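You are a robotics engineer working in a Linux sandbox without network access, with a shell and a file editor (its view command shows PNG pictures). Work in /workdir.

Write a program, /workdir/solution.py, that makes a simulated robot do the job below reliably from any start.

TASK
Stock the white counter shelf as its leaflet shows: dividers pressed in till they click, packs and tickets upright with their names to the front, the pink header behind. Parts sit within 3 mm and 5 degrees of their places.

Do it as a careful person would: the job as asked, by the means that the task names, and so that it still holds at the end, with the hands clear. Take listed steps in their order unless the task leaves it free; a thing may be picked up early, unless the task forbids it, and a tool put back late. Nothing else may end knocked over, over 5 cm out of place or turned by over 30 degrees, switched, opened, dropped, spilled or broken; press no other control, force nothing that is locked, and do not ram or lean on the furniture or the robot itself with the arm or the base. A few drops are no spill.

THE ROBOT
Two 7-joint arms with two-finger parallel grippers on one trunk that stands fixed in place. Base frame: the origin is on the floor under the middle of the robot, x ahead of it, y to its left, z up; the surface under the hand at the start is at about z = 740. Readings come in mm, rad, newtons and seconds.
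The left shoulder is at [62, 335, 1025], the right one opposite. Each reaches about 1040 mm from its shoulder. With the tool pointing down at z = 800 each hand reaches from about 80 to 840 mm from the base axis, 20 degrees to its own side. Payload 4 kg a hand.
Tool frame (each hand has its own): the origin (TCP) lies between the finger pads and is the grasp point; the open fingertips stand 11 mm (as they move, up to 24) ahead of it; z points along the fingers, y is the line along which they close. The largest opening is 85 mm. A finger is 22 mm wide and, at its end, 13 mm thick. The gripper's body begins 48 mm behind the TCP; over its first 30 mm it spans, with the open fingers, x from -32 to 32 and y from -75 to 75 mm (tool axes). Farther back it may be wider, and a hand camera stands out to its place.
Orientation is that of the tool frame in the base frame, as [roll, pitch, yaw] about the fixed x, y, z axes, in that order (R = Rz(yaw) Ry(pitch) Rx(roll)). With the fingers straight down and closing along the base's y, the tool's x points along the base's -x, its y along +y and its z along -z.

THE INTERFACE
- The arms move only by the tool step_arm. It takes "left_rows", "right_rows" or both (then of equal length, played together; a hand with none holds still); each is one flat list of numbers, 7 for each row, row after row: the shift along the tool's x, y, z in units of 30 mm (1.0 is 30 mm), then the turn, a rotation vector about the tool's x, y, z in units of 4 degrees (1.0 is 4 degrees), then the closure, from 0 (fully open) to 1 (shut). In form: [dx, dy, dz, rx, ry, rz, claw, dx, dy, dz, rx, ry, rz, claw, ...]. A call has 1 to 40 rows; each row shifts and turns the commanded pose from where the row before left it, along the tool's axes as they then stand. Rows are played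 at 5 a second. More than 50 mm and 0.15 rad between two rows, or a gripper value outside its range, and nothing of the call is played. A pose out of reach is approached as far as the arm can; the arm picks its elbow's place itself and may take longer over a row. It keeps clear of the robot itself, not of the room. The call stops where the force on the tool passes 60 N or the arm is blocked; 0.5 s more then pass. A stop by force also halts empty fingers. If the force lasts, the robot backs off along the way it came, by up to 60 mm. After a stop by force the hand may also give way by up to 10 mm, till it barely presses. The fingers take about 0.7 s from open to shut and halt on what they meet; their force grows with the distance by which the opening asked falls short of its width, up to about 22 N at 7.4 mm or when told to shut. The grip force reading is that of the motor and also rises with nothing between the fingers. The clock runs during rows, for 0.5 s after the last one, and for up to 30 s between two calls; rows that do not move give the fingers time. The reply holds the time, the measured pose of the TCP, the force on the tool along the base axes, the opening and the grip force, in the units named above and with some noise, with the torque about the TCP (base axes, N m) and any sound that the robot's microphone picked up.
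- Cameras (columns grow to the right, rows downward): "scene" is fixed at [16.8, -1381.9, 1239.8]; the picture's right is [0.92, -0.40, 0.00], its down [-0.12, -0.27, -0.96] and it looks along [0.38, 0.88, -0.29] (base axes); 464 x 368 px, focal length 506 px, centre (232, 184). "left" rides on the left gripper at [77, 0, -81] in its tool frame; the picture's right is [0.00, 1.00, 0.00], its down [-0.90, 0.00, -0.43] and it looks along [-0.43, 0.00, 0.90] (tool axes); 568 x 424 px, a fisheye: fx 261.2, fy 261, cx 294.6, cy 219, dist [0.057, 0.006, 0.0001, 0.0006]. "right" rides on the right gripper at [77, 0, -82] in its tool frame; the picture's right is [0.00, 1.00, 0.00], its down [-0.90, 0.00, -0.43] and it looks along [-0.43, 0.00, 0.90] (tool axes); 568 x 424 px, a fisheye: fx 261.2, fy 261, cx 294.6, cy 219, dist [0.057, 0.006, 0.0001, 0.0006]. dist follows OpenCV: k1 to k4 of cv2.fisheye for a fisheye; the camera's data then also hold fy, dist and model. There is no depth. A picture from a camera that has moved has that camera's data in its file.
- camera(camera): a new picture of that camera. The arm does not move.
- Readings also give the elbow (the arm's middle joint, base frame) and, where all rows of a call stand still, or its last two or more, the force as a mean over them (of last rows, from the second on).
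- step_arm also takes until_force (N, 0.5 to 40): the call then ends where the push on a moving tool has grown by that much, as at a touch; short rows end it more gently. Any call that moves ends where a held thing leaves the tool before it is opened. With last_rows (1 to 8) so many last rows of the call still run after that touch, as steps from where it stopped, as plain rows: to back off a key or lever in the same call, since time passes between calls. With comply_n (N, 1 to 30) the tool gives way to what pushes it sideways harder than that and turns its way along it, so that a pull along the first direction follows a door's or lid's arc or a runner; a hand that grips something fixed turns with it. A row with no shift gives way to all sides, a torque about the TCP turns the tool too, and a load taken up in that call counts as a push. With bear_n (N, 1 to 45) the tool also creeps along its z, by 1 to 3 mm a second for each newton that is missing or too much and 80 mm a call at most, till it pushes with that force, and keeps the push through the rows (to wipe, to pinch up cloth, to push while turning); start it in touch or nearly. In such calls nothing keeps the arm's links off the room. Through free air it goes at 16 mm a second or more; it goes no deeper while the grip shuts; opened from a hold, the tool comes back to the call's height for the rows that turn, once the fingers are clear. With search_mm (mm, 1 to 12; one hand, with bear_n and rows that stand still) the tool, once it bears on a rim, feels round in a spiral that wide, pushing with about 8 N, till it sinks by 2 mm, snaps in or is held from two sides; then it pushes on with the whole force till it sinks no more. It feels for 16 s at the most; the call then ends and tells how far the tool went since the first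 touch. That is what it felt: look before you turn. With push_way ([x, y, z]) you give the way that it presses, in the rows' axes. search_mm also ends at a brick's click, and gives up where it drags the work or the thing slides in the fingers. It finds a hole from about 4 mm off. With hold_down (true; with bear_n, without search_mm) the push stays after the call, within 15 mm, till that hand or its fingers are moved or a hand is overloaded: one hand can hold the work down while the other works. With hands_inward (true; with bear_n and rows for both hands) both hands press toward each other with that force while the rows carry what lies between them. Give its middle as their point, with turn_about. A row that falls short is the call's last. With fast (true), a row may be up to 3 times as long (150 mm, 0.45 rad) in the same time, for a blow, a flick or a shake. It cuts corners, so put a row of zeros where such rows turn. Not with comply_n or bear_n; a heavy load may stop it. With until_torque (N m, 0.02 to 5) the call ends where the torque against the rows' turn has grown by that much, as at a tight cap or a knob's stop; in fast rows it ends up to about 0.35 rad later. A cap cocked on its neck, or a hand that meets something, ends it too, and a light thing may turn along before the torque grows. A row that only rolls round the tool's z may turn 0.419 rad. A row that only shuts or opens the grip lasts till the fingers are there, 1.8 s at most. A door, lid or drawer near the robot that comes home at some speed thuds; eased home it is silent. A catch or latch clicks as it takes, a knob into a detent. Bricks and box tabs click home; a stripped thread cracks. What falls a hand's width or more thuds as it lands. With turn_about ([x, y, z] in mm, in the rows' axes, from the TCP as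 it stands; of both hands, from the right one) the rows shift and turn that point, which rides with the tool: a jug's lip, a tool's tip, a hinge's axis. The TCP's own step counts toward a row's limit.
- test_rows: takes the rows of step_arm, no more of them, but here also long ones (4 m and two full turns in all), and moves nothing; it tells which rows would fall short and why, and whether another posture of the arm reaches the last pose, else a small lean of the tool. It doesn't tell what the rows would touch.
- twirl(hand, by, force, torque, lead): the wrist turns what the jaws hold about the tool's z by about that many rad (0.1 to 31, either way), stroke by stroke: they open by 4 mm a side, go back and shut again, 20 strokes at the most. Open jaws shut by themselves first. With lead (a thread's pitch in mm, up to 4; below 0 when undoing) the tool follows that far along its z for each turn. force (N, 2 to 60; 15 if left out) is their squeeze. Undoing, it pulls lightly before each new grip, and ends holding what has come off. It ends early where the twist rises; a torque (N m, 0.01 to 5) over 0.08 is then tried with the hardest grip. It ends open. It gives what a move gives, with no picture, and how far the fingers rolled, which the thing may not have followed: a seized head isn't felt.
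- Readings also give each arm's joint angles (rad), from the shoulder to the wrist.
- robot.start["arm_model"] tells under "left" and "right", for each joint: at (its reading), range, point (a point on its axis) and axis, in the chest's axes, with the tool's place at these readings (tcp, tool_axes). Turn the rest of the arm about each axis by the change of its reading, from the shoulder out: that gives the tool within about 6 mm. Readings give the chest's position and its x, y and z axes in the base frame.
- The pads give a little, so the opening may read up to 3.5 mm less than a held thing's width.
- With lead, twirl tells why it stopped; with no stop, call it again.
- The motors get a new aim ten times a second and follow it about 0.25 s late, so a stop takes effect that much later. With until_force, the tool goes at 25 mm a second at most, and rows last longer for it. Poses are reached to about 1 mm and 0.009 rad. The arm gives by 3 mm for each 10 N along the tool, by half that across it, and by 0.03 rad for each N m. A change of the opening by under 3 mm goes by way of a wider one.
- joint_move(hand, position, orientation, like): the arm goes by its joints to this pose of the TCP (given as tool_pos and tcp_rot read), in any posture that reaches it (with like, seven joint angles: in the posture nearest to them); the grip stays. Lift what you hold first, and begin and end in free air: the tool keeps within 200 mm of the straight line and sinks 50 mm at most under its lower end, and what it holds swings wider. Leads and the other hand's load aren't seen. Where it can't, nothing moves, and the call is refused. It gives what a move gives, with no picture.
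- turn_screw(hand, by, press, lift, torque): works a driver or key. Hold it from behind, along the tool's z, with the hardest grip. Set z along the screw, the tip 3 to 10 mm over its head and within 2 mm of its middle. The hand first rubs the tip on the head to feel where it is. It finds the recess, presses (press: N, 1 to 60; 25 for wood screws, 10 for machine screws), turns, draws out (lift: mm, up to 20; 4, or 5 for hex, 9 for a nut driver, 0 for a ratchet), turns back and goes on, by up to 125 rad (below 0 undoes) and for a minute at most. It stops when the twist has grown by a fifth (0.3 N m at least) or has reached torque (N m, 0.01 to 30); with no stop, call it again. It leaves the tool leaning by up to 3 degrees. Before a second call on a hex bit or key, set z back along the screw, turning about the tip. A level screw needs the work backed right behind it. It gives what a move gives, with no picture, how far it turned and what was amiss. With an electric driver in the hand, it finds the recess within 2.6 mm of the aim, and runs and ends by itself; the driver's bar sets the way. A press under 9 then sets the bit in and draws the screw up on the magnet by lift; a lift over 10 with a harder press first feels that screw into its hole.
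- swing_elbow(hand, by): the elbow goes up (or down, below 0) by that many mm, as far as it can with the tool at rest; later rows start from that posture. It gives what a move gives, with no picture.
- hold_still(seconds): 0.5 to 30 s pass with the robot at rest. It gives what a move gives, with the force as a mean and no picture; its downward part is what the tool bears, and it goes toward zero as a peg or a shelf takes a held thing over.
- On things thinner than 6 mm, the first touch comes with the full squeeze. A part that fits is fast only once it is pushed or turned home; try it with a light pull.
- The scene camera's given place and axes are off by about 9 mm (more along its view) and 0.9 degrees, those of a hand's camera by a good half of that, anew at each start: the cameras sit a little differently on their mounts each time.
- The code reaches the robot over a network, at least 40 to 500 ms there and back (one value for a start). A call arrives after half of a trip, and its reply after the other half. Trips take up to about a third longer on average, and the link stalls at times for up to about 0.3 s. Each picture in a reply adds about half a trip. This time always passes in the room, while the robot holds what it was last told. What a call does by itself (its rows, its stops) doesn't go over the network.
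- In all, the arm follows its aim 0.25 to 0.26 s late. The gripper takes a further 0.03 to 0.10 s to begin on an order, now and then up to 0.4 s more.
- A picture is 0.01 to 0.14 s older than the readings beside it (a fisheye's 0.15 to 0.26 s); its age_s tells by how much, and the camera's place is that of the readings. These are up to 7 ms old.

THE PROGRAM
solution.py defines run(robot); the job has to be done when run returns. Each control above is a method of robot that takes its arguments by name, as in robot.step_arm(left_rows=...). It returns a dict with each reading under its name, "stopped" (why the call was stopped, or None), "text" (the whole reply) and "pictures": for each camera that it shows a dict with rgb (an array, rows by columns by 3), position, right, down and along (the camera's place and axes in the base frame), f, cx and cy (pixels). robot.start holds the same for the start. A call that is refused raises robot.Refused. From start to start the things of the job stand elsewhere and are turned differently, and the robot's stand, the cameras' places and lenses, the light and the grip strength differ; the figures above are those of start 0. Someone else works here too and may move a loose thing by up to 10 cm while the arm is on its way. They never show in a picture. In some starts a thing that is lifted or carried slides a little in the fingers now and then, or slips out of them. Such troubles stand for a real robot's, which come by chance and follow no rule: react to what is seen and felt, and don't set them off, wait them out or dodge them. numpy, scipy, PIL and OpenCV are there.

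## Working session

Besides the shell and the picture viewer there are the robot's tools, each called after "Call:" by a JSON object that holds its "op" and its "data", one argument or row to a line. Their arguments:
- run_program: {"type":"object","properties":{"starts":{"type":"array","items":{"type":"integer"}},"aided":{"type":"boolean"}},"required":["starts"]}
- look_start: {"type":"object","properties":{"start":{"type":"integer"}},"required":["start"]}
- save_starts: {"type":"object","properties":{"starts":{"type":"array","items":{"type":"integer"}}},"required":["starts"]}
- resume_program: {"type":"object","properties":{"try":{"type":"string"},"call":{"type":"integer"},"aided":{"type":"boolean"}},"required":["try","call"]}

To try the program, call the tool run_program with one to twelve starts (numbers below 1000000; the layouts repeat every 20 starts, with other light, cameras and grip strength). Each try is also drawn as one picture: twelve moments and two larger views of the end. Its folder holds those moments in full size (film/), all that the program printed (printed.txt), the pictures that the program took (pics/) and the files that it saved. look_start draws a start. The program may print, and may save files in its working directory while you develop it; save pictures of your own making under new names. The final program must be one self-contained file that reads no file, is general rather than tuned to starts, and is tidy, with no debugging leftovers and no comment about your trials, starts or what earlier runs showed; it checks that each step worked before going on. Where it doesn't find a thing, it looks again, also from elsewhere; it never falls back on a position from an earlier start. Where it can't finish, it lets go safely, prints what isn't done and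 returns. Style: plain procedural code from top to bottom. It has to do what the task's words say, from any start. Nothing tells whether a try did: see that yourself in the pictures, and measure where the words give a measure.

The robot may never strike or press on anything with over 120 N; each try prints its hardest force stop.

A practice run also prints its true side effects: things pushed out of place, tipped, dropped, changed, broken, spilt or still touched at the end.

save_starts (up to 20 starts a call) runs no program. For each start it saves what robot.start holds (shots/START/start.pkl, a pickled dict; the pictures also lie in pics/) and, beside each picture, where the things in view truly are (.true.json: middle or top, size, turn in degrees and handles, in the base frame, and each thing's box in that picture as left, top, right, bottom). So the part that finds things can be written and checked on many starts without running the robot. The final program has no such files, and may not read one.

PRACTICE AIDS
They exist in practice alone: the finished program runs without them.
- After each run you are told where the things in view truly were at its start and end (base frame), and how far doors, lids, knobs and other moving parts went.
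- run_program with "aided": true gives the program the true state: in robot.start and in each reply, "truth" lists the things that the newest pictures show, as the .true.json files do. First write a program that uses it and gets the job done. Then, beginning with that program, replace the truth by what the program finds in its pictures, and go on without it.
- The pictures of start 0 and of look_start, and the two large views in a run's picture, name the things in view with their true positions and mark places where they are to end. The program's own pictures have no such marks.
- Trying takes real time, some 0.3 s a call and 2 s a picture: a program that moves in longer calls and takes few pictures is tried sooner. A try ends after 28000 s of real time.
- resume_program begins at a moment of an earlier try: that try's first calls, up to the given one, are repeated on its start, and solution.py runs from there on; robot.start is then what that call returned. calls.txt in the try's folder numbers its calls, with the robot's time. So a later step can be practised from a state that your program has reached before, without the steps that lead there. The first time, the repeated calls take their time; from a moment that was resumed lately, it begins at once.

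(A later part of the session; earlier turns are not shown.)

View /workdir/runs/017_start8/film.png

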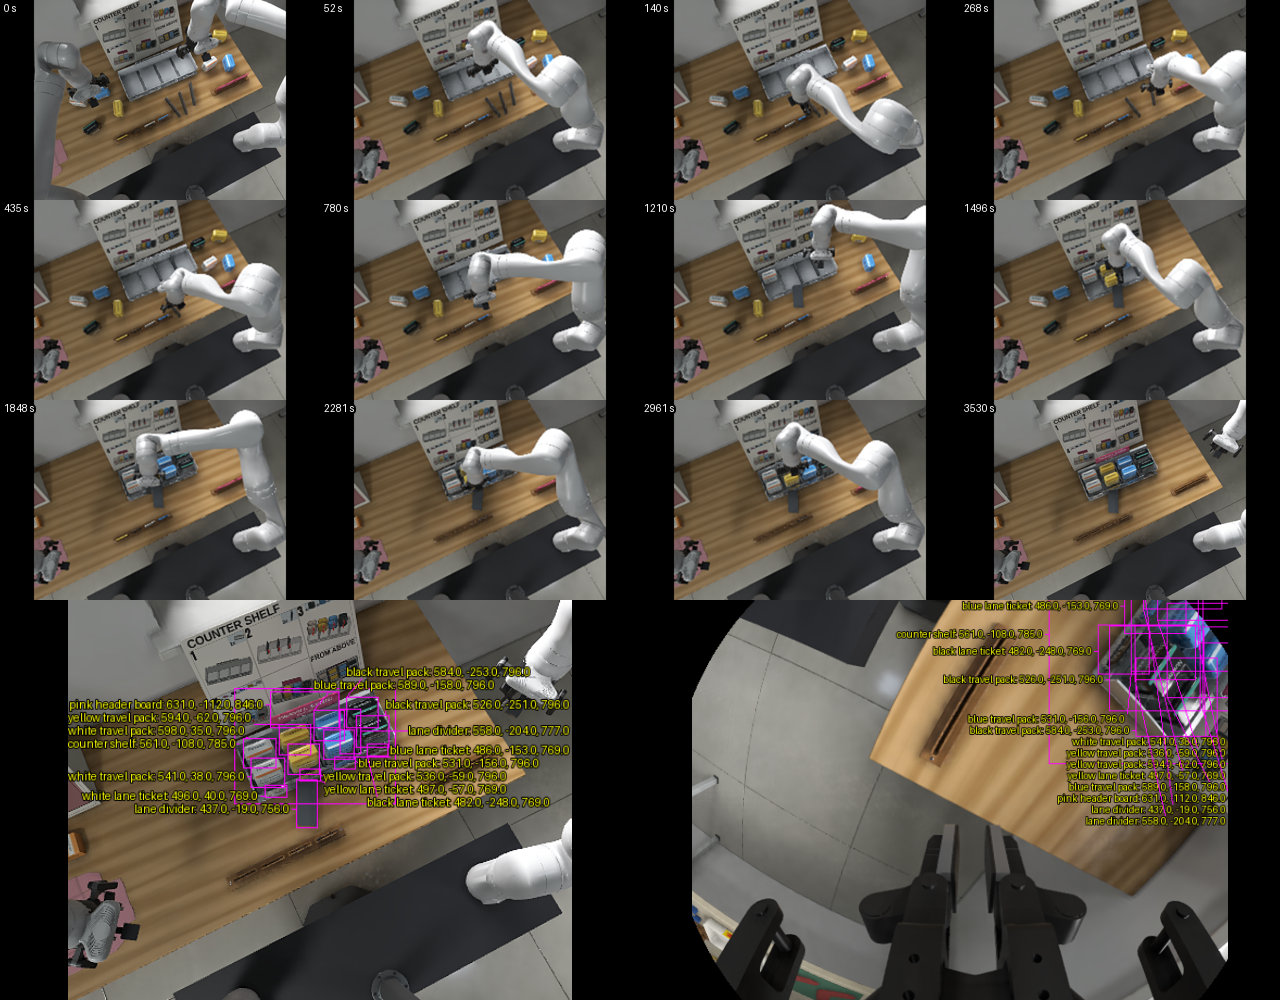

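```bash
cd /workdir; cat runs/017_start2/printed.txt; grep -v "^\[[0-9]*\] fits" runs/017_start2/notes.txt | cut -c1-230 | sed -n '28,190p'
```

```text
Trying again: the blue pack is not where it was.
Trying again: no hand can take the blue pack.
Trying again: no hand can take the yellow pack.
Trying again: no hand can take the yellow pack.
Trying again: no hand can take the yellow pack.
Trying again: no hand can take the yellow pack.
Trying again: the yellow pack met something.
Trying again: the yellow pack met something.
Trying again: the yellow pack met something.
Trying again: the yellow pack met something.
Trying again: there is no room to push the blue pack.
Trying again: the yellow pack met something.
Trying again: the yellow pack met something.
Trying again: the yellow pack met something.
Trying again: the yellow pack met something.
Trying again: no hand can take the yellow pack.
Trying again: no hand can take the yellow pack.
Trying again: no hand can take the yellow pack.
Trying again: no hand can take the yellow pack.
Trying again: the yellow pack met something.
Trying again: the yellow pack met something.
Trying again: the yellow pack met something.
Trying again: the yellow pack met something.
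Trying again: no hand can take the yellow pack.
Trying again: no hand can take the yellow pack.
Trying again: no hand can take the yellow pack.
Trying again: no hand can take the yellow pack.
Trying again: the yellow ticket is not seen in its place.
Trying again: the yellow ticket was not found.
Trying again: the yellow ticket was not found.
Trying again: the yellow ticket is not seen in its place.
Trying again: the yellow ticket was not found.
Trying again: no hand can take the yellow ticket.
Trying again: no hand can take the yellow ticket.
Trying again: no hand can take the yellow ticket.
Trying again: the yellow ticket was not found.
Trying again: the yellow ticket was not found.
Trying again: the yellow ticket was not found.
Trying again: the yellow ticket was not found.
Not done: yellow pack, yellow pack, yellow ticket
[59] match divider False [303.56, -148.8, 766.0] 91.82 0.0 0.91 0.97 [1.86, 1.87, 1.88, 1.88]
[59] match divider False [291.1, -221.12, 766.0] 88.21 0.0 0.92 0.96 [1.87, 1.88, 1.86, 1.88]
[59] match divider False [293.72, -79.76, 766.0] 62.65 0.0 0.85 0.96 [1.8, 1.81]
[63] hover divider [0.62, 0.39, 0.0] 0.03 0.99 0.79 T[-0.8, 0.2, 0.0] y0 t0
[65] closed divider right [0.13, 0.49, 0.4] 3.2 [-0.3, -0.3, 0.3]
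[65] route divider [408.2, -148.96] 46.0 46.0 46.0
[72] mouth divider 0 0 1.2 [0.16, -0.58, 1.2] [-3.0, -0.4, 0.4] T[-0.5, 0.8, 1.0] y-0 t0
[72]   then 1.2 [0.16, -0.58, 1.2] T[-0.5, 0.8, 1.0] y-0 t0
[77]    >> stopped in row 20 (right hand): the force on the tool changed by as much as was asked; the ['heard: snap']
[77] pressed 4 -0.28 True T[-0.5, 0.8, 0.0] y-0 t0
[82] shelf check [-0.31, 0.15] -0.0 0.9
[86] hover divider [-0.14, -0.1, 0.0] -0.09 1.0 0.74 T[0.1, -0.3, 0.0] y0 t0
[89] closed divider right [0.23, 0.36, -0.5] 3.3 [0.0, 0.3, -0.2]
[89] route divider [364.13, -74.9] 40.0 46.0 46.0
[98] mouth divider 0 0 1.2 [0.2, -1.14, 1.2] [-0.5, -0.9, 1.2] T[-0.8, 1.0, 1.0] y-0 t0
[98]   then 1.2 [0.2, -1.14, 1.2] T[-0.8, 1.0, 1.0] y-0 t0
[103]    >> stopped in row 18 (right hand): the force on the tool changed by as much as was asked; the ['heard: snap']
[103] pressed 4 0.12 True T[-0.8, 1.0, 0.0] y-0 t0
[108] shelf check [-0.16, 0.31] -0.02 0.88
[111] hover divider [0.4, 0.07, 0.0] 0.15 0.97 0.68 T[75.1, -219.9, 11.0] y10 t0
[113] closed divider right [0.24, -0.29, 0.4] 3.5 [-0.7, -0.3, 0.1]
[113] route divider [364.13, -60.08] 40.0 46.0 46.0
[122] mouth divider 0 0 6.8 [-0.61, -0.09, 6.8] [-0.7, -1.5, -0.1] T[-96.9, 1.3, 0.0] y-0 t0
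[123]   then 6.2 [-0.14, -0.13, 6.2] T[-96.9, 1.3, 0.0] y-0 t0
[128]    >> stopped in row 20 (right hand): the force on the tool changed by as much as was asked; the ['heard: snap']
[128] pressed 4 -0.18 True T[-96.9, 1.3, 0.0] y-0 t0
[133] shelf check [0.34, -0.23] 0.04 0.9
[136] hover white pack [-0.03, 0.33, 0.0] -0.22 0.83 0.81 T[0.8, -0.6, 0.2] y0 t0
[140] closed white pack right [0.06, 0.15, -0.25] 43.5 [1.4, 0.3, -0.3]
[140] route white pack [408.2, -297.09] 40.0 40.0 40.0
[150] set down True [0.59, 0.23, 0.4] T[1.6, -0.0, 0.2] y1 t0
[157] pushed white pack False [-0.37, -0.25, 0.02] T[1.3, -0.9, 0.2] y-0 t0
[162] shelf check [0.04, -0.02] 0.01 0.9
[162] measure white pack [0.36, -0.38, 0.0] [0.0, 0.0, -0.38] 0.83 TRUE T[1.3, -0.9, 0.2] y-0 t0
[166] hover black pack [-0.01, -0.14, 0.0] 0.15 0.87 0.51 T[0.2, -0.3, 0.2] y-1 t0
[169] closed black pack right [0.35, 0.14, 0.25] 43.6 [0.0, 0.3, -0.3]
[169] route black pack [408.2, -297.09] 40.0 40.0 40.0
[179] set down True [0.36, 0.25, 0.2] T[0.6, 0.2, 0.2] y-0 t0
[185] pushed black pack False [-0.2, -0.64, -0.54] T[1.3, -0.9, 0.2] y1 t0
[190] shelf check [-0.15, -0.14] -0.06 0.92
[190] measure black pack [0.34, -0.68, 0.0] [0.0, 0.0, 0.44] 0.67 TRUE T[1.5, -0.6, 0.2] y1 t0
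[193] hover blue pack [0.0, 0.0, 0.0] 0.0 0.0 0.0 T[50.7, 58.4, 0.2] y-0 t0
[193] MISHAP the blue pack is not where it was
[203] neighbours []
[203] match blue pack False [462.37, -378.49, 775.75] 20.56 0.0 0.78 0.86 [2.6, 1.44, 2.6, 1.44]
[203] match blue pack True [462.38, -378.49, 775.63] 20.58 0.28 0.82 0.87 [1.58, 1.6, 1.57, 1.53, 2.66, 1.47]
[203] again blue pack [462.37, -378.49, 775.75] 20.56 0.0 0.82 T[-0.5, -0.3, 0.2] y-1 t0
[212] match blue pack False [462.31, -378.61, 775.75] 20.54 0.0 0.78 0.89 [2.63, 1.5, 1.49, 2.63]
[212] match blue pack True [462.4, -378.6, 775.77] 20.57 0.63 0.81 0.89 [2.66, 1.54, 1.55, 1.59, 1.51, 1.55]
[212] again blue pack [462.31, -378.61, 775.75] 20.54 0.0 0.83 T[-0.4, -0.3, 0.2] y-1 t0
[215] hover blue pack [0.43, 0.22, 0.0] 0.17 0.92 0.73 T[-0.9, -0.5, 0.2] y-1 t0
[221] closed blue pack right [0.46, 0.01, 0.15] 43.4 [0.0, -0.3, 0.7]
[221] route blue pack [408.2, -282.28] 40.0 40.0 40.0
[231] set down True [-0.38, -0.21, 0.3] T[-1.4, -0.3, 0.2] y-0 t0
[238] pushed blue pack False [0.35, -0.3, -0.06] T[-1.5, -0.2, 0.2] y-0 t0
[243] shelf check [0.09, 0.07] 0.0 0.92
[243] measure blue pack [-2.17, -0.52, 0.0] [0.0, 0.0, -0.0] 0.93 TRUE T[-1.6, -0.3, 0.2] y-0 t0
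[243] MISHAP no hand can take the blue pack
[252] neighbours []
[252] match blue pack False [534.87, -97.77, 795.75] -81.56 0.0 0.79 0.83 [1.32, 2.57, 1.31, 2.57]
[252] match blue pack True [534.79, -97.81, 795.69] -81.51 0.42 0.81 0.84 [1.44, 1.52, 1.67, 1.76, 1.37, 2.61]
[252] again blue pack [534.87, -97.77, 795.75] -81.56 0.0 0.81 T[0.2, 0.1, 0.2] y-0 t0
[257] shelf check [-0.23, 0.06] 0.02 0.92
[257] measure blue pack [-2.07, -0.46, 0.0] [0.0, 0.0, -0.01] 0.94 TRUE T[-1.4, -0.4, 0.2] y-0 t0
[260] hover yellow pack [-0.03, 1.03, 0.0] -0.06 0.87 0.66 T[-1.4, 0.3, 0.2] y-0 t0
[265] closed yellow pack right [0.49, 0.36, -0.05] 43.0 [0.0, -0.5, 0.2]
[265] route yellow pack [349.44, 117.68] 40.0 46.0 46.0
[275] set down True [-0.28, 0.06, 0.4] T[-2.3, -0.4, 0.2] y-0 t0
[281] pushed yellow pack False [0.24, -0.85, 0.4] T[-2.5, -1.3, 0.2] y-0 t0
[286] shelf check [0.2, -0.01] 0.01 0.92
[286] measure yellow pack [-2.79, -1.04, 0.0] [0.0, 0.0, -0.29] 0.78 TRUE T[-2.7, -1.3, 0.2] y-0 t0
[286] MISHAP no hand can take the yellow pack
[295] neighbours []
[295] match yellow pack False [520.17, -1.82, 795.75] -81.84 0.0 0.66 0.81 [1.17, 2.18, 1.17, 2.18]
[295] match yellow pack True [520.19, -1.98, 796.34] -81.79 0.23 0.69 0.82 [1.11, 2.17, 1.35, 1.27, 1.43, 1.42]
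[295] again yellow pack [520.17, -1.82, 795.75] -81.84 0.0 0.73 T[0.2, -0.2, 0.2] y-0 t0
[295] MISHAP no hand can take the yellow pack
[304] neighbours []
[304] match yellow pack False [520.15, -1.85, 795.75] -81.85 0.0 0.66 0.83 [1.19, 2.18, 1.19, 2.18]
[304] match yellow pack True [520.18, -1.99, 796.3] -81.8 0.07 0.67 0.84 [1.37, 1.34, 1.4, 1.42, 1.22, 2.18]
[304] again yellow pack [520.15, -1.85, 795.75] -81.85 0.0 0.74 T[0.1, -0.2, 0.2] y-0 t0
[304] MISHAP no hand can take the yellow pack
[313] neighbours []
[313] match yellow pack False [520.08, -1.86, 795.75] -81.89 0.0 0.65 0.84 [1.15, 2.19, 1.15, 2.18]
[313] match yellow pack True [520.12, -2.07, 796.31] -81.84 0.06 0.69 0.81 [1.11, 2.16, 1.35, 1.34, 1.4, 1.4]
[313] again yellow pack [520.08, -1.86, 795.75] -81.89 0.0 0.74 T[0.1, -0.1, 0.2] y-0 t0
[313] MISHAP no hand can take the yellow pack
[316] hover yellow pack [0.27, 0.03, 0.0] -0.22 0.85 0.72 T[-0.4, 0.0, 0.2] y1 t0
[322] closed yellow pack right [0.05, 0.5, -0.25] 43.0 [-0.1, -0.1, 0.7]
[322] route yellow pack [408.2, -282.28] 40.0 46.0 46.0
[327] MISHAP the yellow pack met something
[329] route yellow pack [378.82, -30.46] 46.0 40.0 40.0
[337] set down True [-0.4, 0.51, 0.2] T[-1.6, 1.1, 0.2] y0 t0
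[348] neighbours []
[348] match yellow pack False [364.66, -87.84, 775.75] -82.18 0.0 0.75 0.84 [1.29, 2.46, 1.28, 2.46]
[348] match yellow pack True [364.79, -87.93, 776.43] -82.07 0.17 0.75 0.86 [1.33, 2.45, 1.27, 1.43, 1.43, 1.32]
[348] again yellow pack [364.66, -87.84, 775.75] -82.18 0.0 0.79 T[0.2, 0.3, 0.2] y0 t0
[351] hover yellow pack [-0.38, 0.04, 0.0] -0.06 0.85 0.72 T[0.6, 0.3, 0.2] y0 t0
[353] closed yellow pack right [0.08, 0.46, 0.35] 43.8 [-0.1, -0.5, 0.6]
[353] route yellow pack [378.82, -30.46] 40.0 46.0 46.0
[357] MISHAP the yellow pack met something
[359] route yellow pack [378.82, -45.27] 46.0 40.0 40.0
[363] set down True [-0.42, 0.07, -0.5] T[0.3, -0.2, 0.2] y0 t0
[374] neighbours []
[374] match yellow pack False [364.16, -89.4, 775.75] -81.08 0.0 0.74 0.84 [1.28, 2.45, 1.28, 2.45]
[374] match yellow pack True [364.28, -89.43, 776.32] -81.02 0.2 0.74 0.86 [1.32, 2.45, 1.33, 1.52, 1.5, 1.23]
[374] again yellow pack [364.16, -89.4, 775.75] -81.08 0.0 0.79 T[0.6, -0.3, 0.2] y0 t0
[377] hover yellow pack [-0.23, 0.06, 0.0] -0.12 0.82 0.7 T[0.8, -0.3, 0.2] y0 t0
[382] closed yellow pack right [0.24, 0.63, -0.15] 43.1 [-0.1, 0.0, 0.4]
[382] route yellow pack [378.82, -30.46] 40.0 46.0 46.0
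[386] MISHAP the yellow pack met something
[388] route yellow pack [378.82, -45.27] 46.0 40.0 40.0
[394] set down True [0.57, -0.0, 0.4] T[1.3, -0.3, 0.2] y-0 t0
[405] neighbours []
[405] match yellow pack False [364.39, -90.37, 775.75] -82.12 0.0 0.74 0.82 [1.29, 2.44, 1.3, 2.44]
[405] match yellow pack True [364.49, -90.44, 776.51] -81.97 0.13 0.75 0.88 [1.34, 2.48, 1.33, 2.48]
[405] again yellow pack [364.39, -90.37, 775.75] -82.12 0.0 0.78 T[0.6, -0.5, 0.2] y0 t0
[408] hover yellow pack [-0.19, -0.3, 0.0] 0.14 0.81 0.72 T[0.8, -0.2, 0.2] y-0 t0
[414] closed yellow pack right [-0.06, 0.26, 0.25] 43.2 [0.3, 0.1, 0.4]
[414] route yellow pack [378.82, -30.46] 40.0 46.0 46.0
[418] MISHAP the yellow pack met something
[425] hover blue pack [-0.17, -1.23, 0.0] 0.39 0.87 0.79 T[-0.3, 0.0, 0.2] y-1 t0
[428] closed blue pack right [-0.51, -0.09, -0.29] 43.6 [-0.2, 0.2, -0.6]
[428] route blue pack [452.26, -104.52] 109.5 81.0 81.0
[436] set down True [-0.6, 0.32, 0.1] T[-0.7, 0.8, 0.2] y-0 t0
[438] MISHAP there is no room to push the blue pack
[448] neighbours [('yellow pack', np.float64(0.36), [1.1, 1.0]), ('yellow pack', np.float64(0.28), [0.6, 1.3])]
[448] match blue pack False [472.6, -107.78, 795.75] -81.53 0.0 0.83 0.87 [1.36, 2.65, 1.31, 2.6]
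[448] match blue pack True [472.52, -107.8, 795.71] -81.48 0.34 0.84 0.86 [1.49, 1.51, 1.77, 1.81, 1.39, 2.65]
[448] again blue pack [472.6, -107.78, 795.75] -81.53 0.0 0.85 T[0.3, 0.4, 0.2] y-0 t0
[448] match yellow pack False [531.63, 1.24, 795.75] -81.71 0.0 0.7 0.84 [1.27, 2.46, 1.24, 2.43]
[448] match yellow pack True [531.56, 0.61, 796.57] -81.61 0.15 0.74 0.83 [1.51, 1.45, 1.52, 1.43, 1.31, 2.48]
[448] upset yellow pack [531.63, 1.24, 795.75] -81.71 0.0 0.77 T[1.3, 0.2, 0.2] y-0 t0
[448] match yellow pack False [387.65, -23.93, 775.75] -81.69 0.0 0.78 0.88 [1.32, 2.49, 1.29, 2.47]
[448] match yellow pack True [387.69, -23.93, 775.98] -81.67 0.1 0.8 0.89 [1.33, 2.52, 1.58, 1.62, 1.58, 1.41]
[448] upset yellow pack [387.65, -23.93, 775.75] -81.69 0.0 0.83 T[0.1, 0.3, 0.2] y-0 t0
[453] pushed blue pack False [-0.4, -0.03, -0.16] T[-0.9, -0.1, 0.2] y-0 t0
[458] shelf check [-0.2, 0.05] -0.03 0.91
[458] measure blue pack [-1.38, -0.18, 0.0] [0.0, 0.0, -0.39] 0.92 TRUE T[-0.7, -0.1, 0.2] y-0 t0
[461] hover black pack [1.4, -1.44, 0.0] 0.43 0.86 0.64 T[-1.1, 0.5, 0.2] y-0 t0
[464] closed black pack right [0.31, 0.16, -0.07] 43.7 [-0.8, 0.0, 0.1]
[464] route black pack [349.44, 58.42] 40.0 89.5 89.5
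[471] set down True [0.23, -0.43, 0.6] T[-0.6, -0.1, 0.2] y-0 t0
[477] pushed black pack False [0.21, -0.84, -0.3] T[-0.9, -1.0, 0.2] y-0 t0
[482] shelf check [0.23, 0.24] -0.09 0.9
[482] measure black pack [-1.66, -0.54, 0.0] [0.0, 0.0, 0.14] 0.69 TRUE T[-1.0, -1.0, 0.2] y-0 t0
[486] hover white pack [-0.35, -0.66, 0.0] 0.03 0.88 0.77 T[1.5, 0.2, 0.2] y-0 t0
[492] closed white pack left [-0.55, 0.13, 0.05] 43.6 [0.3, 0.4, 0.0]
[492] route white pack [631.06, 288.15] 40.0 40.0 40.0
[500] set down True [0.11, 0.06, 0.1] T[1.8, 0.6, 0.2] y-0 t0
[506] hover white pack [1.44, -0.65, 0.0] -0.01 0.9 0.8 T[0.2, 1.2, 0.3] y-0 t0
[510] closed white pack right [0.2, -0.47, -0.25] 43.5 [0.5, -0.2, 0.3]
[510] route white pack [349.44, 147.3] 40.0 46.0 46.0
[517] set down True [-0.76, -0.29, 0.1] T[-0.7, 0.1, 0.2] y-0 t0
[524] pushed white pack False [-0.75, -0.52, -0.36] T[0.2, 0.1, 0.2] y-0 t0
[529] shelf check [-0.09, 0.0] 0.12 0.86
[529] measure white pack [-1.02, 0.31, 0.0] [0.0, 0.0, -0.27] 0.81 TRUE T[0.2, 0.4, 0.2] y-0 t0
[539] neighbours [('blue ticket', np.float64(0.93), [1.9, 2.9])]
[539] match yellow pack False [387.77, -23.97, 775.75] -81.81 0.0 0.77 0.81 [1.3, 2.37, 1.29, 2.37]
[539] match yellow pack True [387.9, -24.06, 776.12] -81.76 0.64 0.78 0.81 [1.42, 1.41, 1.44, 1.34, 1.31, 2.37]
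[539] again yellow pack [387.77, -23.97, 775.75] -81.81 0.0 0.79 T[0.1, 0.2, 0.2] y-0 t0
[542] hover yellow pack [-0.63, -0.18, 0.0] 0.23 0.84 0.78 T[0.7, 0.4, 0.2] y-0 t0
[545] closed yellow pack right [0.41, -0.54, -0.15] 43.2 [-0.3, 0.1, 0.0]
```

View /workdir/runs/017_start2/film.png

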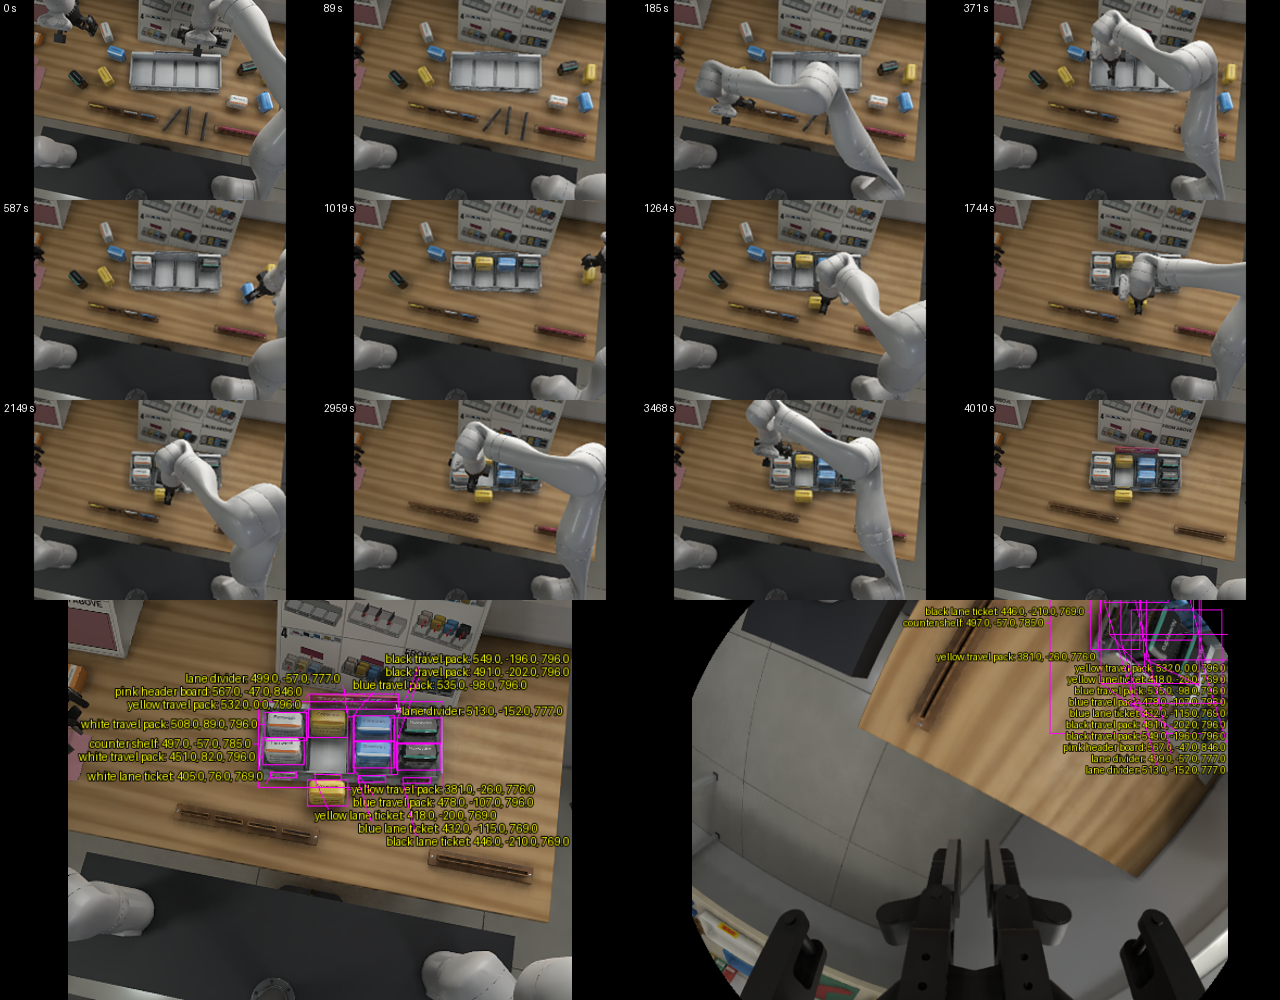

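```bash
cd /workdir; cat runs/017_start18/printed.txt; grep -v "^\[[0-9]*\] fits" runs/017_start18/notes.txt | cut -c1-230 | awk '/slipped/{f=1} f' | head -90
```

```text
Trying again: the part slipped out of the fingers.
Trying again: the part slipped out of the fingers.
Trying again: the left hand fell short.
Trying again: the left hand fell short.
Trying again: the left hand fell short.
Trying again: the left hand fell short.
Trying again: the left hand fell short.
Trying again: the left hand fell short.
Trying again: the left hand fell short.
Trying again: the left hand fell short.
Trying again: the left hand fell short.
Trying again: the left hand fell short.
Trying again: the left hand fell short.
Trying again: the part slipped out of the fingers.
Not done: black pack
[93] MISHAP the part slipped out of the fingers
[94] DROPPED divider [379.02, -159.86, 806.7] 0.1 NOW [374.0, -125.0, 744.0] yaw 89.0 tilt 96
[105] neighbours []
[105] match divider False [372.95, -136.93, 766.0] 97.09 0.0 0.44 0.26 [0.69, 0.68, 0.69, 0.69]
[105] match divider True [373.74, -124.18, 744.44] 88.52 97.73 0.86 0.93 [1.79, 1.22, 1.79, 1.22]
[105] again divider [373.74, -124.18, 744.44] 88.52 97.73 0.9 T[0.5, -0.3, -0.7] y0 t96
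[109] hover divider [-0.04, -1.83, 0.34] 0.01 0.88 0.87 T[0.6, 1.5, -1.1] y1 t96
[112] closed divider left [-0.46, -0.49, 1.55] 52.4 [-1.6, 2.6, 8.5]
[112] route divider [379.08, -86.33] 40.0 46.0 46.0
[117] meeting [420.0, -20.0, 850.0] 0 [0.0, 20.0, 22.0] -132.58 -38.23
[122] closed divider right [-0.4, -0.62, 0.06] 3.7 [0.1, -2.5, -0.5]
[126] route divider [420.68, -35.15] 46.0 46.0 46.0
[135] mouth divider 0 0 1.44 [0.62, -0.82, 1.38] [-0.7, -0.5, 0.5] T[1.2, 0.9, 1.0] y-1 t1
[135]   then 1.44 [0.62, -0.82, 1.38] T[1.2, 0.9, 1.0] y-1 t1
[140]    >> stopped in row 20 (right hand): the force on the tool changed by as much as was asked; the ['heard: snap']
[140] pressed 4 -0.18 True T[1.2, -0.1, 0.0] y-1 t0
[145] shelf check [0.06, 0.11] 0.04 0.94
[149] hover divider [0.29, 0.79, 0.0] 0.3 0.99 0.75 T[173.3, -160.8, 11.0] y27 t0
[153] closed divider right [0.35, -0.05, 0.3] 3.5 [-0.2, -0.7, 0.2]
[153] route divider [379.08, -101.17] 40.0 46.0 46.0
[167] mouth divider 0 0 21.6 [-0.27, -3.48, 21.64] [1.8, 0.0, 0.0] T[-97.1, 0.2, 0.0] y-1 t0
[167]   then 21.6 [-0.27, -3.48, 21.64] T[-97.1, 0.2, 0.0] y-1 t0
[171] mouth divider 0 -1 22.9 [-0.2, -5.2, 22.96] [-0.8, 0.6, 1.2] T[-97.1, 0.2, 0.0] y-1 t0
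[171]   then 22.9 [-0.2, -5.2, 22.96] T[-97.1, 0.2, 0.0] y-1 t0
[176] mouth divider 0 1 6.0 [0.53, -2.39, 6.04] [0.3, 0.0, 0.4] T[-97.1, 0.2, 0.0] y-1 t0
[177]    >> stopped in row 12 (right hand): the force on the tool changed by as much as was asked; the ['heard: snap']
[177]   then 1.8 [0.82, -1.1, 1.94] T[-97.1, 0.2, 0.0] y-1 t0
[183] shelf check [-0.03, 0.12] 0.01 0.94
[186] hover white pack [-0.38, 0.34, 0.0] -0.1 0.88 0.81 T[0.8, 0.1, 0.2] y-0 t0
[191] closed white pack right [-0.1, 0.22, -0.15] 43.7 [0.0, -0.1, -0.3]
[191] route white pack [393.79, -145.7] 40.0 40.0 40.0
[200] set down True [-0.1, -0.0, -0.2] T[0.4, 0.1, 0.2] y0 t0
[206] pushed white pack False [0.98, -0.5, 1.1] T[0.4, 0.1, 0.2] y-1 t0
[211] shelf check [0.07, -0.13] 0.02 0.99
[211] measure white pack [-0.68, -0.83, 0.0] [0.0, 0.0, -0.76] 0.81 TRUE T[0.3, 0.2, 0.2] y-1 t0
[214] hover yellow pack [-0.77, 1.46, 0.0] 0.06 0.76 0.66 T[-0.1, -0.4, 0.2] y-0 t0
[216] closed yellow pack right [-0.13, 0.22, 0.05] 43.4 [0.2, 0.1, 2.1]
[216] route yellow pack [393.79, -41.79] 40.0 46.0 46.0
[224] set down True [-0.52, -0.04, 0.9] T[-0.7, -0.7, 0.2] y-1 t1
[231] pushed yellow pack False [-0.29, -0.67, 0.16] T[-0.7, -0.7, 0.2] y0 t0
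[236] shelf check [0.01, -0.07] -0.03 0.97
[236] measure yellow pack [-1.5, -1.41, 0.0] [0.0, 0.0, 0.23] 0.81 TRUE T[-0.7, -0.7, 0.2] y0 t0
[240] hover black pack [0.01, -0.24, 0.0] 0.23 0.73 0.49 T[0.8, 0.3, 0.2] y-0 t0
[243] closed black pack right [0.27, 0.16, 0.65] 43.6 [-0.1, 0.2, 0.6]
[243] route black pack [408.49, -353.53] 40.0 40.0 40.0
[248] set down True [-0.08, 0.36, 0.4] T[1.3, 0.5, 0.2] y0 t0
[254] pushed black pack False [0.27, -0.73, 0.64] T[1.3, -0.5, 0.2] y-1 t0
[259] shelf check [-0.18, -0.22] -0.05 0.94
[259] measure black pack [-0.24, -0.76, 0.0] [0.0, 0.0, 0.15] 0.7 TRUE T[1.5, -0.1, 0.2] y-0 t0
[263] hover blue pack [0.3, -0.03, 0.0] 0.3 0.9 0.76 T[0.9, 0.4, 0.2] y-1 t0
[265] closed blue pack right [0.05, -0.52, -0.15] 43.8 [-0.6, -0.1, 1.2]
[265] route blue pack [408.49, -323.84] 40.0 40.0 40.0
[272] set down True [-0.28, 0.54, 0.2] T[0.4, 0.7, 0.2] y-0 t0
[279] pushed blue pack False [0.52, -0.28, -0.44] T[0.5, -0.3, 0.2] y1 t0
[284] shelf check [0.16, 0.09] 0.01 0.98
[284] measure blue pack [-0.95, -1.4, 0.0] [0.0, 0.0, 0.01] 0.9 TRUE T[0.3, -0.4, 0.2] y1 t0
[287] hover blue pack [0.66, -0.74, 0.0] -0.12 0.89 0.78 T[0.6, 0.0, 0.2] y-1 t0
[289] closed blue pack right [0.13, 0.45, 0.45] 43.8 [0.8, 0.3, 0.0]
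[289] route blue pack [393.79, 136.35] 40.0 40.0 40.0
[299] set down True [-0.34, -0.39, 6.2] T[0.8, -0.4, 0.2] y-0 t0
[305] pushed blue pack False [0.6, -0.78, -0.86] T[0.8, -0.4, 0.2] y1 t0
[310] shelf check [-0.04, -0.04] -0.0 0.9
[310] measure blue pack [-0.04, -1.63, 0.0] [0.0, 0.0, 0.21] 0.82 TRUE T[0.9, -0.4, 0.2] y1 t0
[313] hover yellow pack [-0.22, 0.52, 0.0] -0.05 0.83 0.58 T[0.2, 0.6, 0.2] y-0 t0
[316] closed yellow pack right [-0.52, 0.02, 0.05] 43.3 [-0.8, 0.1, 0.3]
[316] route yellow pack [393.79, -323.84] 40.0 46.0 46.0
[323] set down True [-0.57, -0.45, 0.4] T[-1.2, -0.5, 0.2] y1 t0
[330] pushed yellow pack False [-0.17, -0.1, 0.02] T[-2.1, -0.5, 0.2] y1 t0
[335] shelf check [-0.05, 0.14] 0.04 0.91
[335] measure yellow pack [-2.62, -1.3, 0.0] [0.0, 0.0, 0.11] 0.79 TRUE T[-2.1, -0.6, 0.2] y0 t0
[338] hover yellow pack [0.48, 0.24, 0.0] 0.22 0.82 0.72 T[0.0, 0.4, 0.2] y0 t0
[344] closed yellow pack right [-0.16, -0.24, -0.35] 43.4 [-0.8, -0.6, 2.0]
[344] route yellow pack [423.2, -56.64] 109.5 46.0 46.0
[350] set down True [-0.44, 0.2, 0.4] T[-0.2, 0.4, 0.2] y-1 t1
[357] pushed yellow pack False [0.57, -0.72, 0.14] T[-0.1, -0.6, 0.2] y-1 t0
[362] shelf check [0.08, 0.02] -0.02 0.91
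[362] measure yellow pack [-0.82, -1.41, 0.0] [0.0, 0.0, -0.22] 0.79 TRUE T[-0.2, -0.7, 0.2] y-1 t0
[365] hover black pack [-0.92, 0.98, 0.0] 0.24 0.88 0.51 T[-0.2, -0.5, 0.2] y-1 t0
[368] closed black pack right [-0.39, 0.54, 0.35] 43.6 [0.5, 0.8, 0.0]
[368] route black pack [360.12, 272.85] 40.0 40.0 40.0
[369]    >> stopped in row 32 (right hand): the held thing left the tool; the commanded pose is now th []
[369] MISHAP the part slipped out of the fingers
[370] DROPPED black pack [359.18, 274.14, 816.45] 0.2 NOW [324.0, 343.0, 762.0] yaw -19.0 tilt 90
[381] neighbours [('yellow ticket', np.float64(0.85), [0.7, 0.6])]
[381] match black pack False [331.08, 333.71, 775.75] -24.38 0.0 0.43 0.28 [0.77, 0.76, 0.68, 1.05]
[381] match black pack True [323.64, 343.43, 764.37] 158.38 79.07 0.61 0.52 [1.42, 1.4, 1.39, 2.08, 0.91, 0.88]
[381] again black pack [323.64, 343.43, 764.37] 158.38 79.07 0.57 T[-0.5, 2.4, -0.2] y3 t90
[390] MISHAP the left hand fell short
[401] neighbours [('yellow ticket', np.float64(0.85), [0.6, 0.5])]
[401] match black pack False [331.02, 334.14, 775.75] -25.88 0.0 0.44 0.29 [0.78, 0.74, 0.7, 1.04]
```

```bash
cd /workdir; cat tools/ld.py; for s in 10 16 12 19 7 15 9 26 4; do echo == $s; cat runs/017_start$s/printed.txt; grep -h "measure .* pack" runs/017_start$s/notes.txt | tail -8 | cut -c1-130; done
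```

```text
import pickle,numpy as np
def load(run): return pickle.load(open(f'/workdir/runs/{run}/log.pkl','rb'))
def pics(L):
    out=[]
    for i,(m,kw,r) in enumerate(L):
        if m=='camera': out.append((i,kw['camera'],r['pictures'][kw['camera']],r))
    return out
== 10
The shelf is stocked.
[492] measure white pack [-0.88, 0.4, -0.0] [0.0, 0.0, -0.23] 0.89 TRUE T[-0.2, 1.2, 0.2] y-0 t0
[492] measure yellow pack [0.11, -0.31, -0.0] [0.0, 0.0, 0.19] 0.79 TRUE T[0.8, 0.1, 0.2] y-0 t0
[492] measure blue pack [-0.13, -1.24, -0.0] [0.0, 0.0, -0.26] 0.86 TRUE T[-0.5, -0.9, 0.2] y-0 t0
[492] measure black pack [0.66, 0.21, -0.0] [0.0, 0.0, -0.01] 0.83 TRUE T[1.6, 1.1, 0.2] y1 t0
[492] measure white pack [0.11, -0.39, -0.0] [0.0, 0.0, -0.24] 0.84 TRUE T[0.3, 0.1, 0.2] y-0 t0
[492] measure yellow pack [0.52, -0.36, -0.0] [0.0, 0.0, 0.48] 0.67 TRUE T[0.4, 0.1, 0.2] y-0 t0
[492] measure blue pack [0.43, 0.12, -0.0] [0.0, 0.0, -0.03] 0.94 TRUE T[0.9, 0.1, 0.2] y1 t0
[492] measure black pack [-1.96, -1.51, -0.0] [0.0, 0.0, 1.61] 0.93 TRUE T[-1.0, 0.2, 0.2] y-0 t0
== 16
Trying again: the blue pack is not where it was.
The shelf is stocked.
[522] measure white pack [-0.48, -0.63, 0.0] [0.0, 0.0, -0.06] 0.87 TRUE T[-0.1, 0.3, 0.2] y0 t0
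[522] measure yellow pack [0.98, -0.49, 0.0] [0.0, 0.0, 0.35] 0.86 TRUE T[1.1, 0.6, 0.2] y0 t0
[522] measure blue pack [-0.86, -0.46, 0.0] [0.0, 0.0, -0.22] 0.91 TRUE T[-0.9, -0.0, 0.2] y0 t0
[522] measure black pack [0.71, 0.32, 0.0] [0.0, 0.0, -0.45] 0.79 TRUE T[0.9, 1.3, 0.2] y0 t0
[522] measure white pack [0.57, -1.05, 0.0] [0.0, 0.0, -0.48] 0.85 TRUE T[0.1, -0.7, 0.2] y0 t0
[522] measure yellow pack [-0.74, 2.82, 0.0] [0.0, 0.0, 2.53] 0.94 TRUE T[-0.2, 3.6, 0.2] y2 t0
[522] measure blue pack [0.25, -0.64, 0.0] [0.0, 0.0, -0.11] 0.83 TRUE T[-0.1, -0.0, 0.2] y0 t0
[522] measure black pack [1.78, 0.25, 0.0] [0.0, 0.0, 0.03] 0.81 TRUE T[1.1, 1.3, 0.2] y0 t0
== 12
Trying again: the yellow pack is not where it was.
The shelf is stocked.
[542] measure white pack [-0.49, 0.36, 0.0] [0.0, 0.0, -0.74] 0.83 TRUE T[0.9, -0.4, 0.2] y-0 t0
[542] measure yellow pack [-2.11, 1.02, 0.0] [0.0, 0.0, 0.61] 0.71 TRUE T[-0.1, 0.6, 0.2] y-0 t0
[542] measure blue pack [-1.72, -0.06, 0.0] [0.0, 0.0, -0.4] 0.83 TRUE T[-0.1, -1.4, 0.2] y-0 t0
[542] measure black pack [-1.07, 0.73, 0.0] [0.0, 0.0, 0.14] 0.8 TRUE T[-0.2, 0.6, 0.2] y-0 t0
[542] measure white pack [-0.33, 0.76, 0.0] [0.0, 0.0, 0.16] 0.78 TRUE T[0.8, 0.6, 0.2] y-0 t0
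[542] measure yellow pack [0.87, 0.36, 0.0] [0.0, 0.0, 0.2] 0.72 TRUE T[0.8, 0.6, 0.2] y-0 t0
[542] measure blue pack [0.71, -0.56, 0.0] [0.0, 0.0, -0.14] 0.88 TRUE T[0.8, -0.4, 0.2] y-0 t0
[542] measure black pack [-1.63, -0.17, 0.0] [0.0, 0.0, -1.3] 0.66 TRUE T[-0.1, -0.4, 0.2] y-0 t0
== 19
The shelf is stocked.
[495] measure white pack [-1.73, -0.16, 0.0] [0.0, 0.0, -0.2] 0.83 TRUE T[-0.3, 0.5, 0.2] y-0 t0
[495] measure yellow pack [-1.4, -0.45, 0.0] [0.0, 0.0, 0.17] 0.85 TRUE T[-0.0, 0.1, 0.2] y1 t0
[495] measure blue pack [-0.42, -0.13, 0.0] [0.0, 0.0, -0.06] 0.92 TRUE T[0.7, -0.0, 0.2] y1 t0
[495] measure black pack [-2.68, -0.79, 0.0] [0.0, 0.0, 0.05] 0.82 TRUE T[-1.5, -0.3, 0.2] y-0 t0
[495] measure white pack [-0.05, -0.19, 0.0] [0.0, 0.0, 0.05] 0.9 TRUE T[1.2, 0.5, 0.2] y-0 t0
[495] measure yellow pack [-1.54, -0.22, 0.0] [0.0, 0.0, 0.15] 0.81 TRUE T[-0.6, 0.3, 0.2] y-0 t0
[495] measure blue pack [0.62, -1.03, 0.0] [0.0, 0.0, 0.14] 0.87 TRUE T[1.2, -0.3, 0.2] y1 t0
[495] measure black pack [-0.41, -0.53, 0.0] [0.0, 0.0, 0.12] 0.8 TRUE T[0.9, -0.4, 0.2] y-0 t0
== 7
Trying again: the pink header is not seen in its place.
The shelf is stocked.
[548] measure white pack [1.17, 1.12, -0.0] [0.0, 0.0, -0.33] 0.83 TRUE T[0.6, 1.3, 0.2] y1 t0
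[548] measure yellow pack [-0.05, 0.69, -0.0] [0.0, 0.0, -0.0] 0.71 TRUE T[-0.9, 0.5, 0.2] y-0 t0
[548] measure blue pack [1.38, 0.2, -0.0] [0.0, 0.0, -0.62] 0.9 TRUE T[0.6, -0.3, 0.2] y-0 t0
[548] measure black pack [-0.9, 0.84, -0.0] [0.0, 0.0, 0.03] 0.7 TRUE T[-0.9, 0.9, 0.2] y1 t0
[548] measure white pack [1.82, 0.37, -0.0] [0.0, 0.0, -0.25] 0.8 TRUE T[1.1, 0.3, 0.2] y-0 t0
[548] measure yellow pack [-1.07, 0.21, -0.0] [0.0, 0.0, 0.69] 0.73 TRUE T[-1.4, -0.5, 0.2] y1 t0
[548] measure blue pack [-0.76, 0.1, -0.0] [0.0, 0.0, -0.22] 0.84 TRUE T[-1.9, -0.3, 0.2] y1 t0
[548] measure black pack [-0.23, 1.6, -0.0] [0.0, 0.0, -0.33] 0.76 TRUE T[-1.4, 0.9, 0.2] y-0 t0
== 15
Trying again: the part slipped out of the fingers.
The shelf is stocked.
[588] measure white pack [0.91, 0.01, 0.0] [0.0, 0.0, -0.14] 0.9 TRUE T[0.1, 0.3, 0.2] y-0 t0
[588] measure yellow pack [0.83, 0.14, 0.0] [0.0, 0.0, 0.32] 0.92 TRUE T[0.8, -0.1, 0.2] y-0 t0
[588] measure blue pack [-0.26, 0.08, 0.0] [0.0, 0.0, 0.29] 0.94 TRUE T[-0.6, -0.3, 0.2] y-0 t0
[588] measure black pack [-0.78, 0.76, 0.0] [0.0, 0.0, 0.3] 0.83 TRUE T[-0.9, 0.2, 0.2] y-0 t0
[588] measure white pack [0.12, 0.61, 0.0] [0.0, 0.0, 0.27] 0.85 TRUE T[0.0, -0.1, 0.2] y-0 t0
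[588] measure yellow pack [0.65, 0.42, 0.0] [0.0, 0.0, 0.17] 0.83 TRUE T[0.7, 0.4, 0.2] y-0 t0
[588] measure blue pack [-0.54, 0.66, 0.0] [0.0, 0.0, 0.03] 0.9 TRUE T[-0.5, 0.2, 0.2] y-0 t0
[588] measure black pack [-1.84, 1.4, 0.0] [0.0, 0.0, -0.46] 0.77 TRUE T[-0.0, 1.7, 0.2] y-0 t0
== 9
The shelf is stocked.
[510] measure white pack [0.6, -0.2, 0.0] [0.0, 0.0, -0.15] 0.88 TRUE T[1.0, -0.4, 0.2] y-0 t0
[510] measure yellow pack [-1.31, 0.14, 0.0] [0.0, 0.0, -0.23] 0.85 TRUE T[-1.1, -0.5, 0.2] y-0 t0
[510] measure blue pack [0.96, -0.08, 0.0] [0.0, 0.0, -0.21] 0.9 TRUE T[1.1, -0.2, 0.2] y-0 t0
[510] measure black pack [-0.16, 1.5, 0.0] [0.0, 0.0, -0.24] 0.83 TRUE T[-0.5, 0.9, 0.2] y-0 t0
[510] measure white pack [-0.84, 0.61, 0.0] [0.0, 0.0, 0.09] 0.89 TRUE T[-0.3, 0.4, 0.2] y1 t0
[510] measure yellow pack [-0.95, 0.12, 0.0] [0.0, 0.0, 0.46] 0.84 TRUE T[-0.8, -0.4, 0.2] y-0 t0
[510] measure blue pack [0.56, 1.05, 0.0] [0.0, 0.0, 0.26] 0.82 TRUE T[0.4, 0.8, 0.2] y1 t0
[510] measure black pack [0.26, 1.14, 0.0] [0.0, 0.0, 0.29] 0.85 TRUE T[0.3, 0.9, 0.2] y-0 t0
== 26
The shelf is stocked.
[532] measure white pack [-1.02, -0.28, 0.0] [0.0, 0.0, -0.2] 0.91 TRUE T[-1.1, -1.0, 0.2] y0 t0
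[532] measure yellow pack [0.36, -0.39, 0.0] [0.0, 0.0, 0.18] 0.9 TRUE T[0.9, -0.9, 0.2] y0 t0
[532] measure blue pack [-0.71, -0.18, 0.0] [0.0, 0.0, 0.02] 0.89 TRUE T[-0.7, 0.3, 0.2] y0 t0
[532] measure black pack [0.32, 0.1, 0.0] [0.0, 0.0, -0.11] 0.84 TRUE T[0.4, 0.4, 0.2] y0 t0
[532] measure white pack [-0.32, -0.01, 0.0] [0.0, 0.0, -0.28] 0.85 TRUE T[-0.8, -0.0, 0.2] y0 t0
[532] measure yellow pack [-0.31, 0.48, 0.0] [0.0, 0.0, -0.12] 0.81 TRUE T[-0.7, 0.1, 0.2] y0 t0
[532] measure blue pack [-2.27, 0.14, 0.0] [0.0, 0.0, -0.19] 0.84 TRUE T[-3.0, 0.4, 0.2] y0 t0
[532] measure black pack [0.52, -2.53, 0.0] [0.0, 0.0, 3.47] 0.76 TRUE T[1.0, -0.6, 0.2] y0 t0
== 4
Trying again: the part slipped out of the fingers.
The shelf is stocked.
[495] measure white pack [-0.41, -0.18, 0.0] [0.0, 0.0, -0.07] 0.89 TRUE T[-0.7, 0.1, 0.2] y0 t0
[495] measure yellow pack [-0.6, -0.61, 0.0] [0.0, 0.0, 0.4] 0.9 TRUE T[-0.7, -0.2, 0.2] y0 t0
[495] measure blue pack [0.77, -0.6, 0.0] [0.0, 0.0, -0.28] 0.85 TRUE T[0.3, -0.5, 0.2] y0 t0
[495] measure black pack [1.14, 0.06, 0.0] [0.0, 0.0, -0.32] 0.81 TRUE T[0.7, 0.3, 0.2] y-1 t0
[495] measure white pack [0.71, -0.86, 0.0] [0.0, 0.0, -0.21] 0.86 TRUE T[-0.3, -0.9, 0.2] y0 t0
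[495] measure yellow pack [0.77, -0.25, 0.0] [0.0, 0.0, 0.07] 0.85 TRUE T[0.7, -0.2, 0.2] y0 t0
[495] measure blue pack [-0.62, -1.36, 0.0] [0.0, 0.0, -0.01] 0.94 TRUE T[-1.2, -1.5, 0.2] y0 t0
[495] measure black pack [0.45, 0.26, 0.0] [0.0, 0.0, 0.07] 0.79 TRUE T[-0.7, 0.2, 0.2] y0 t0
```

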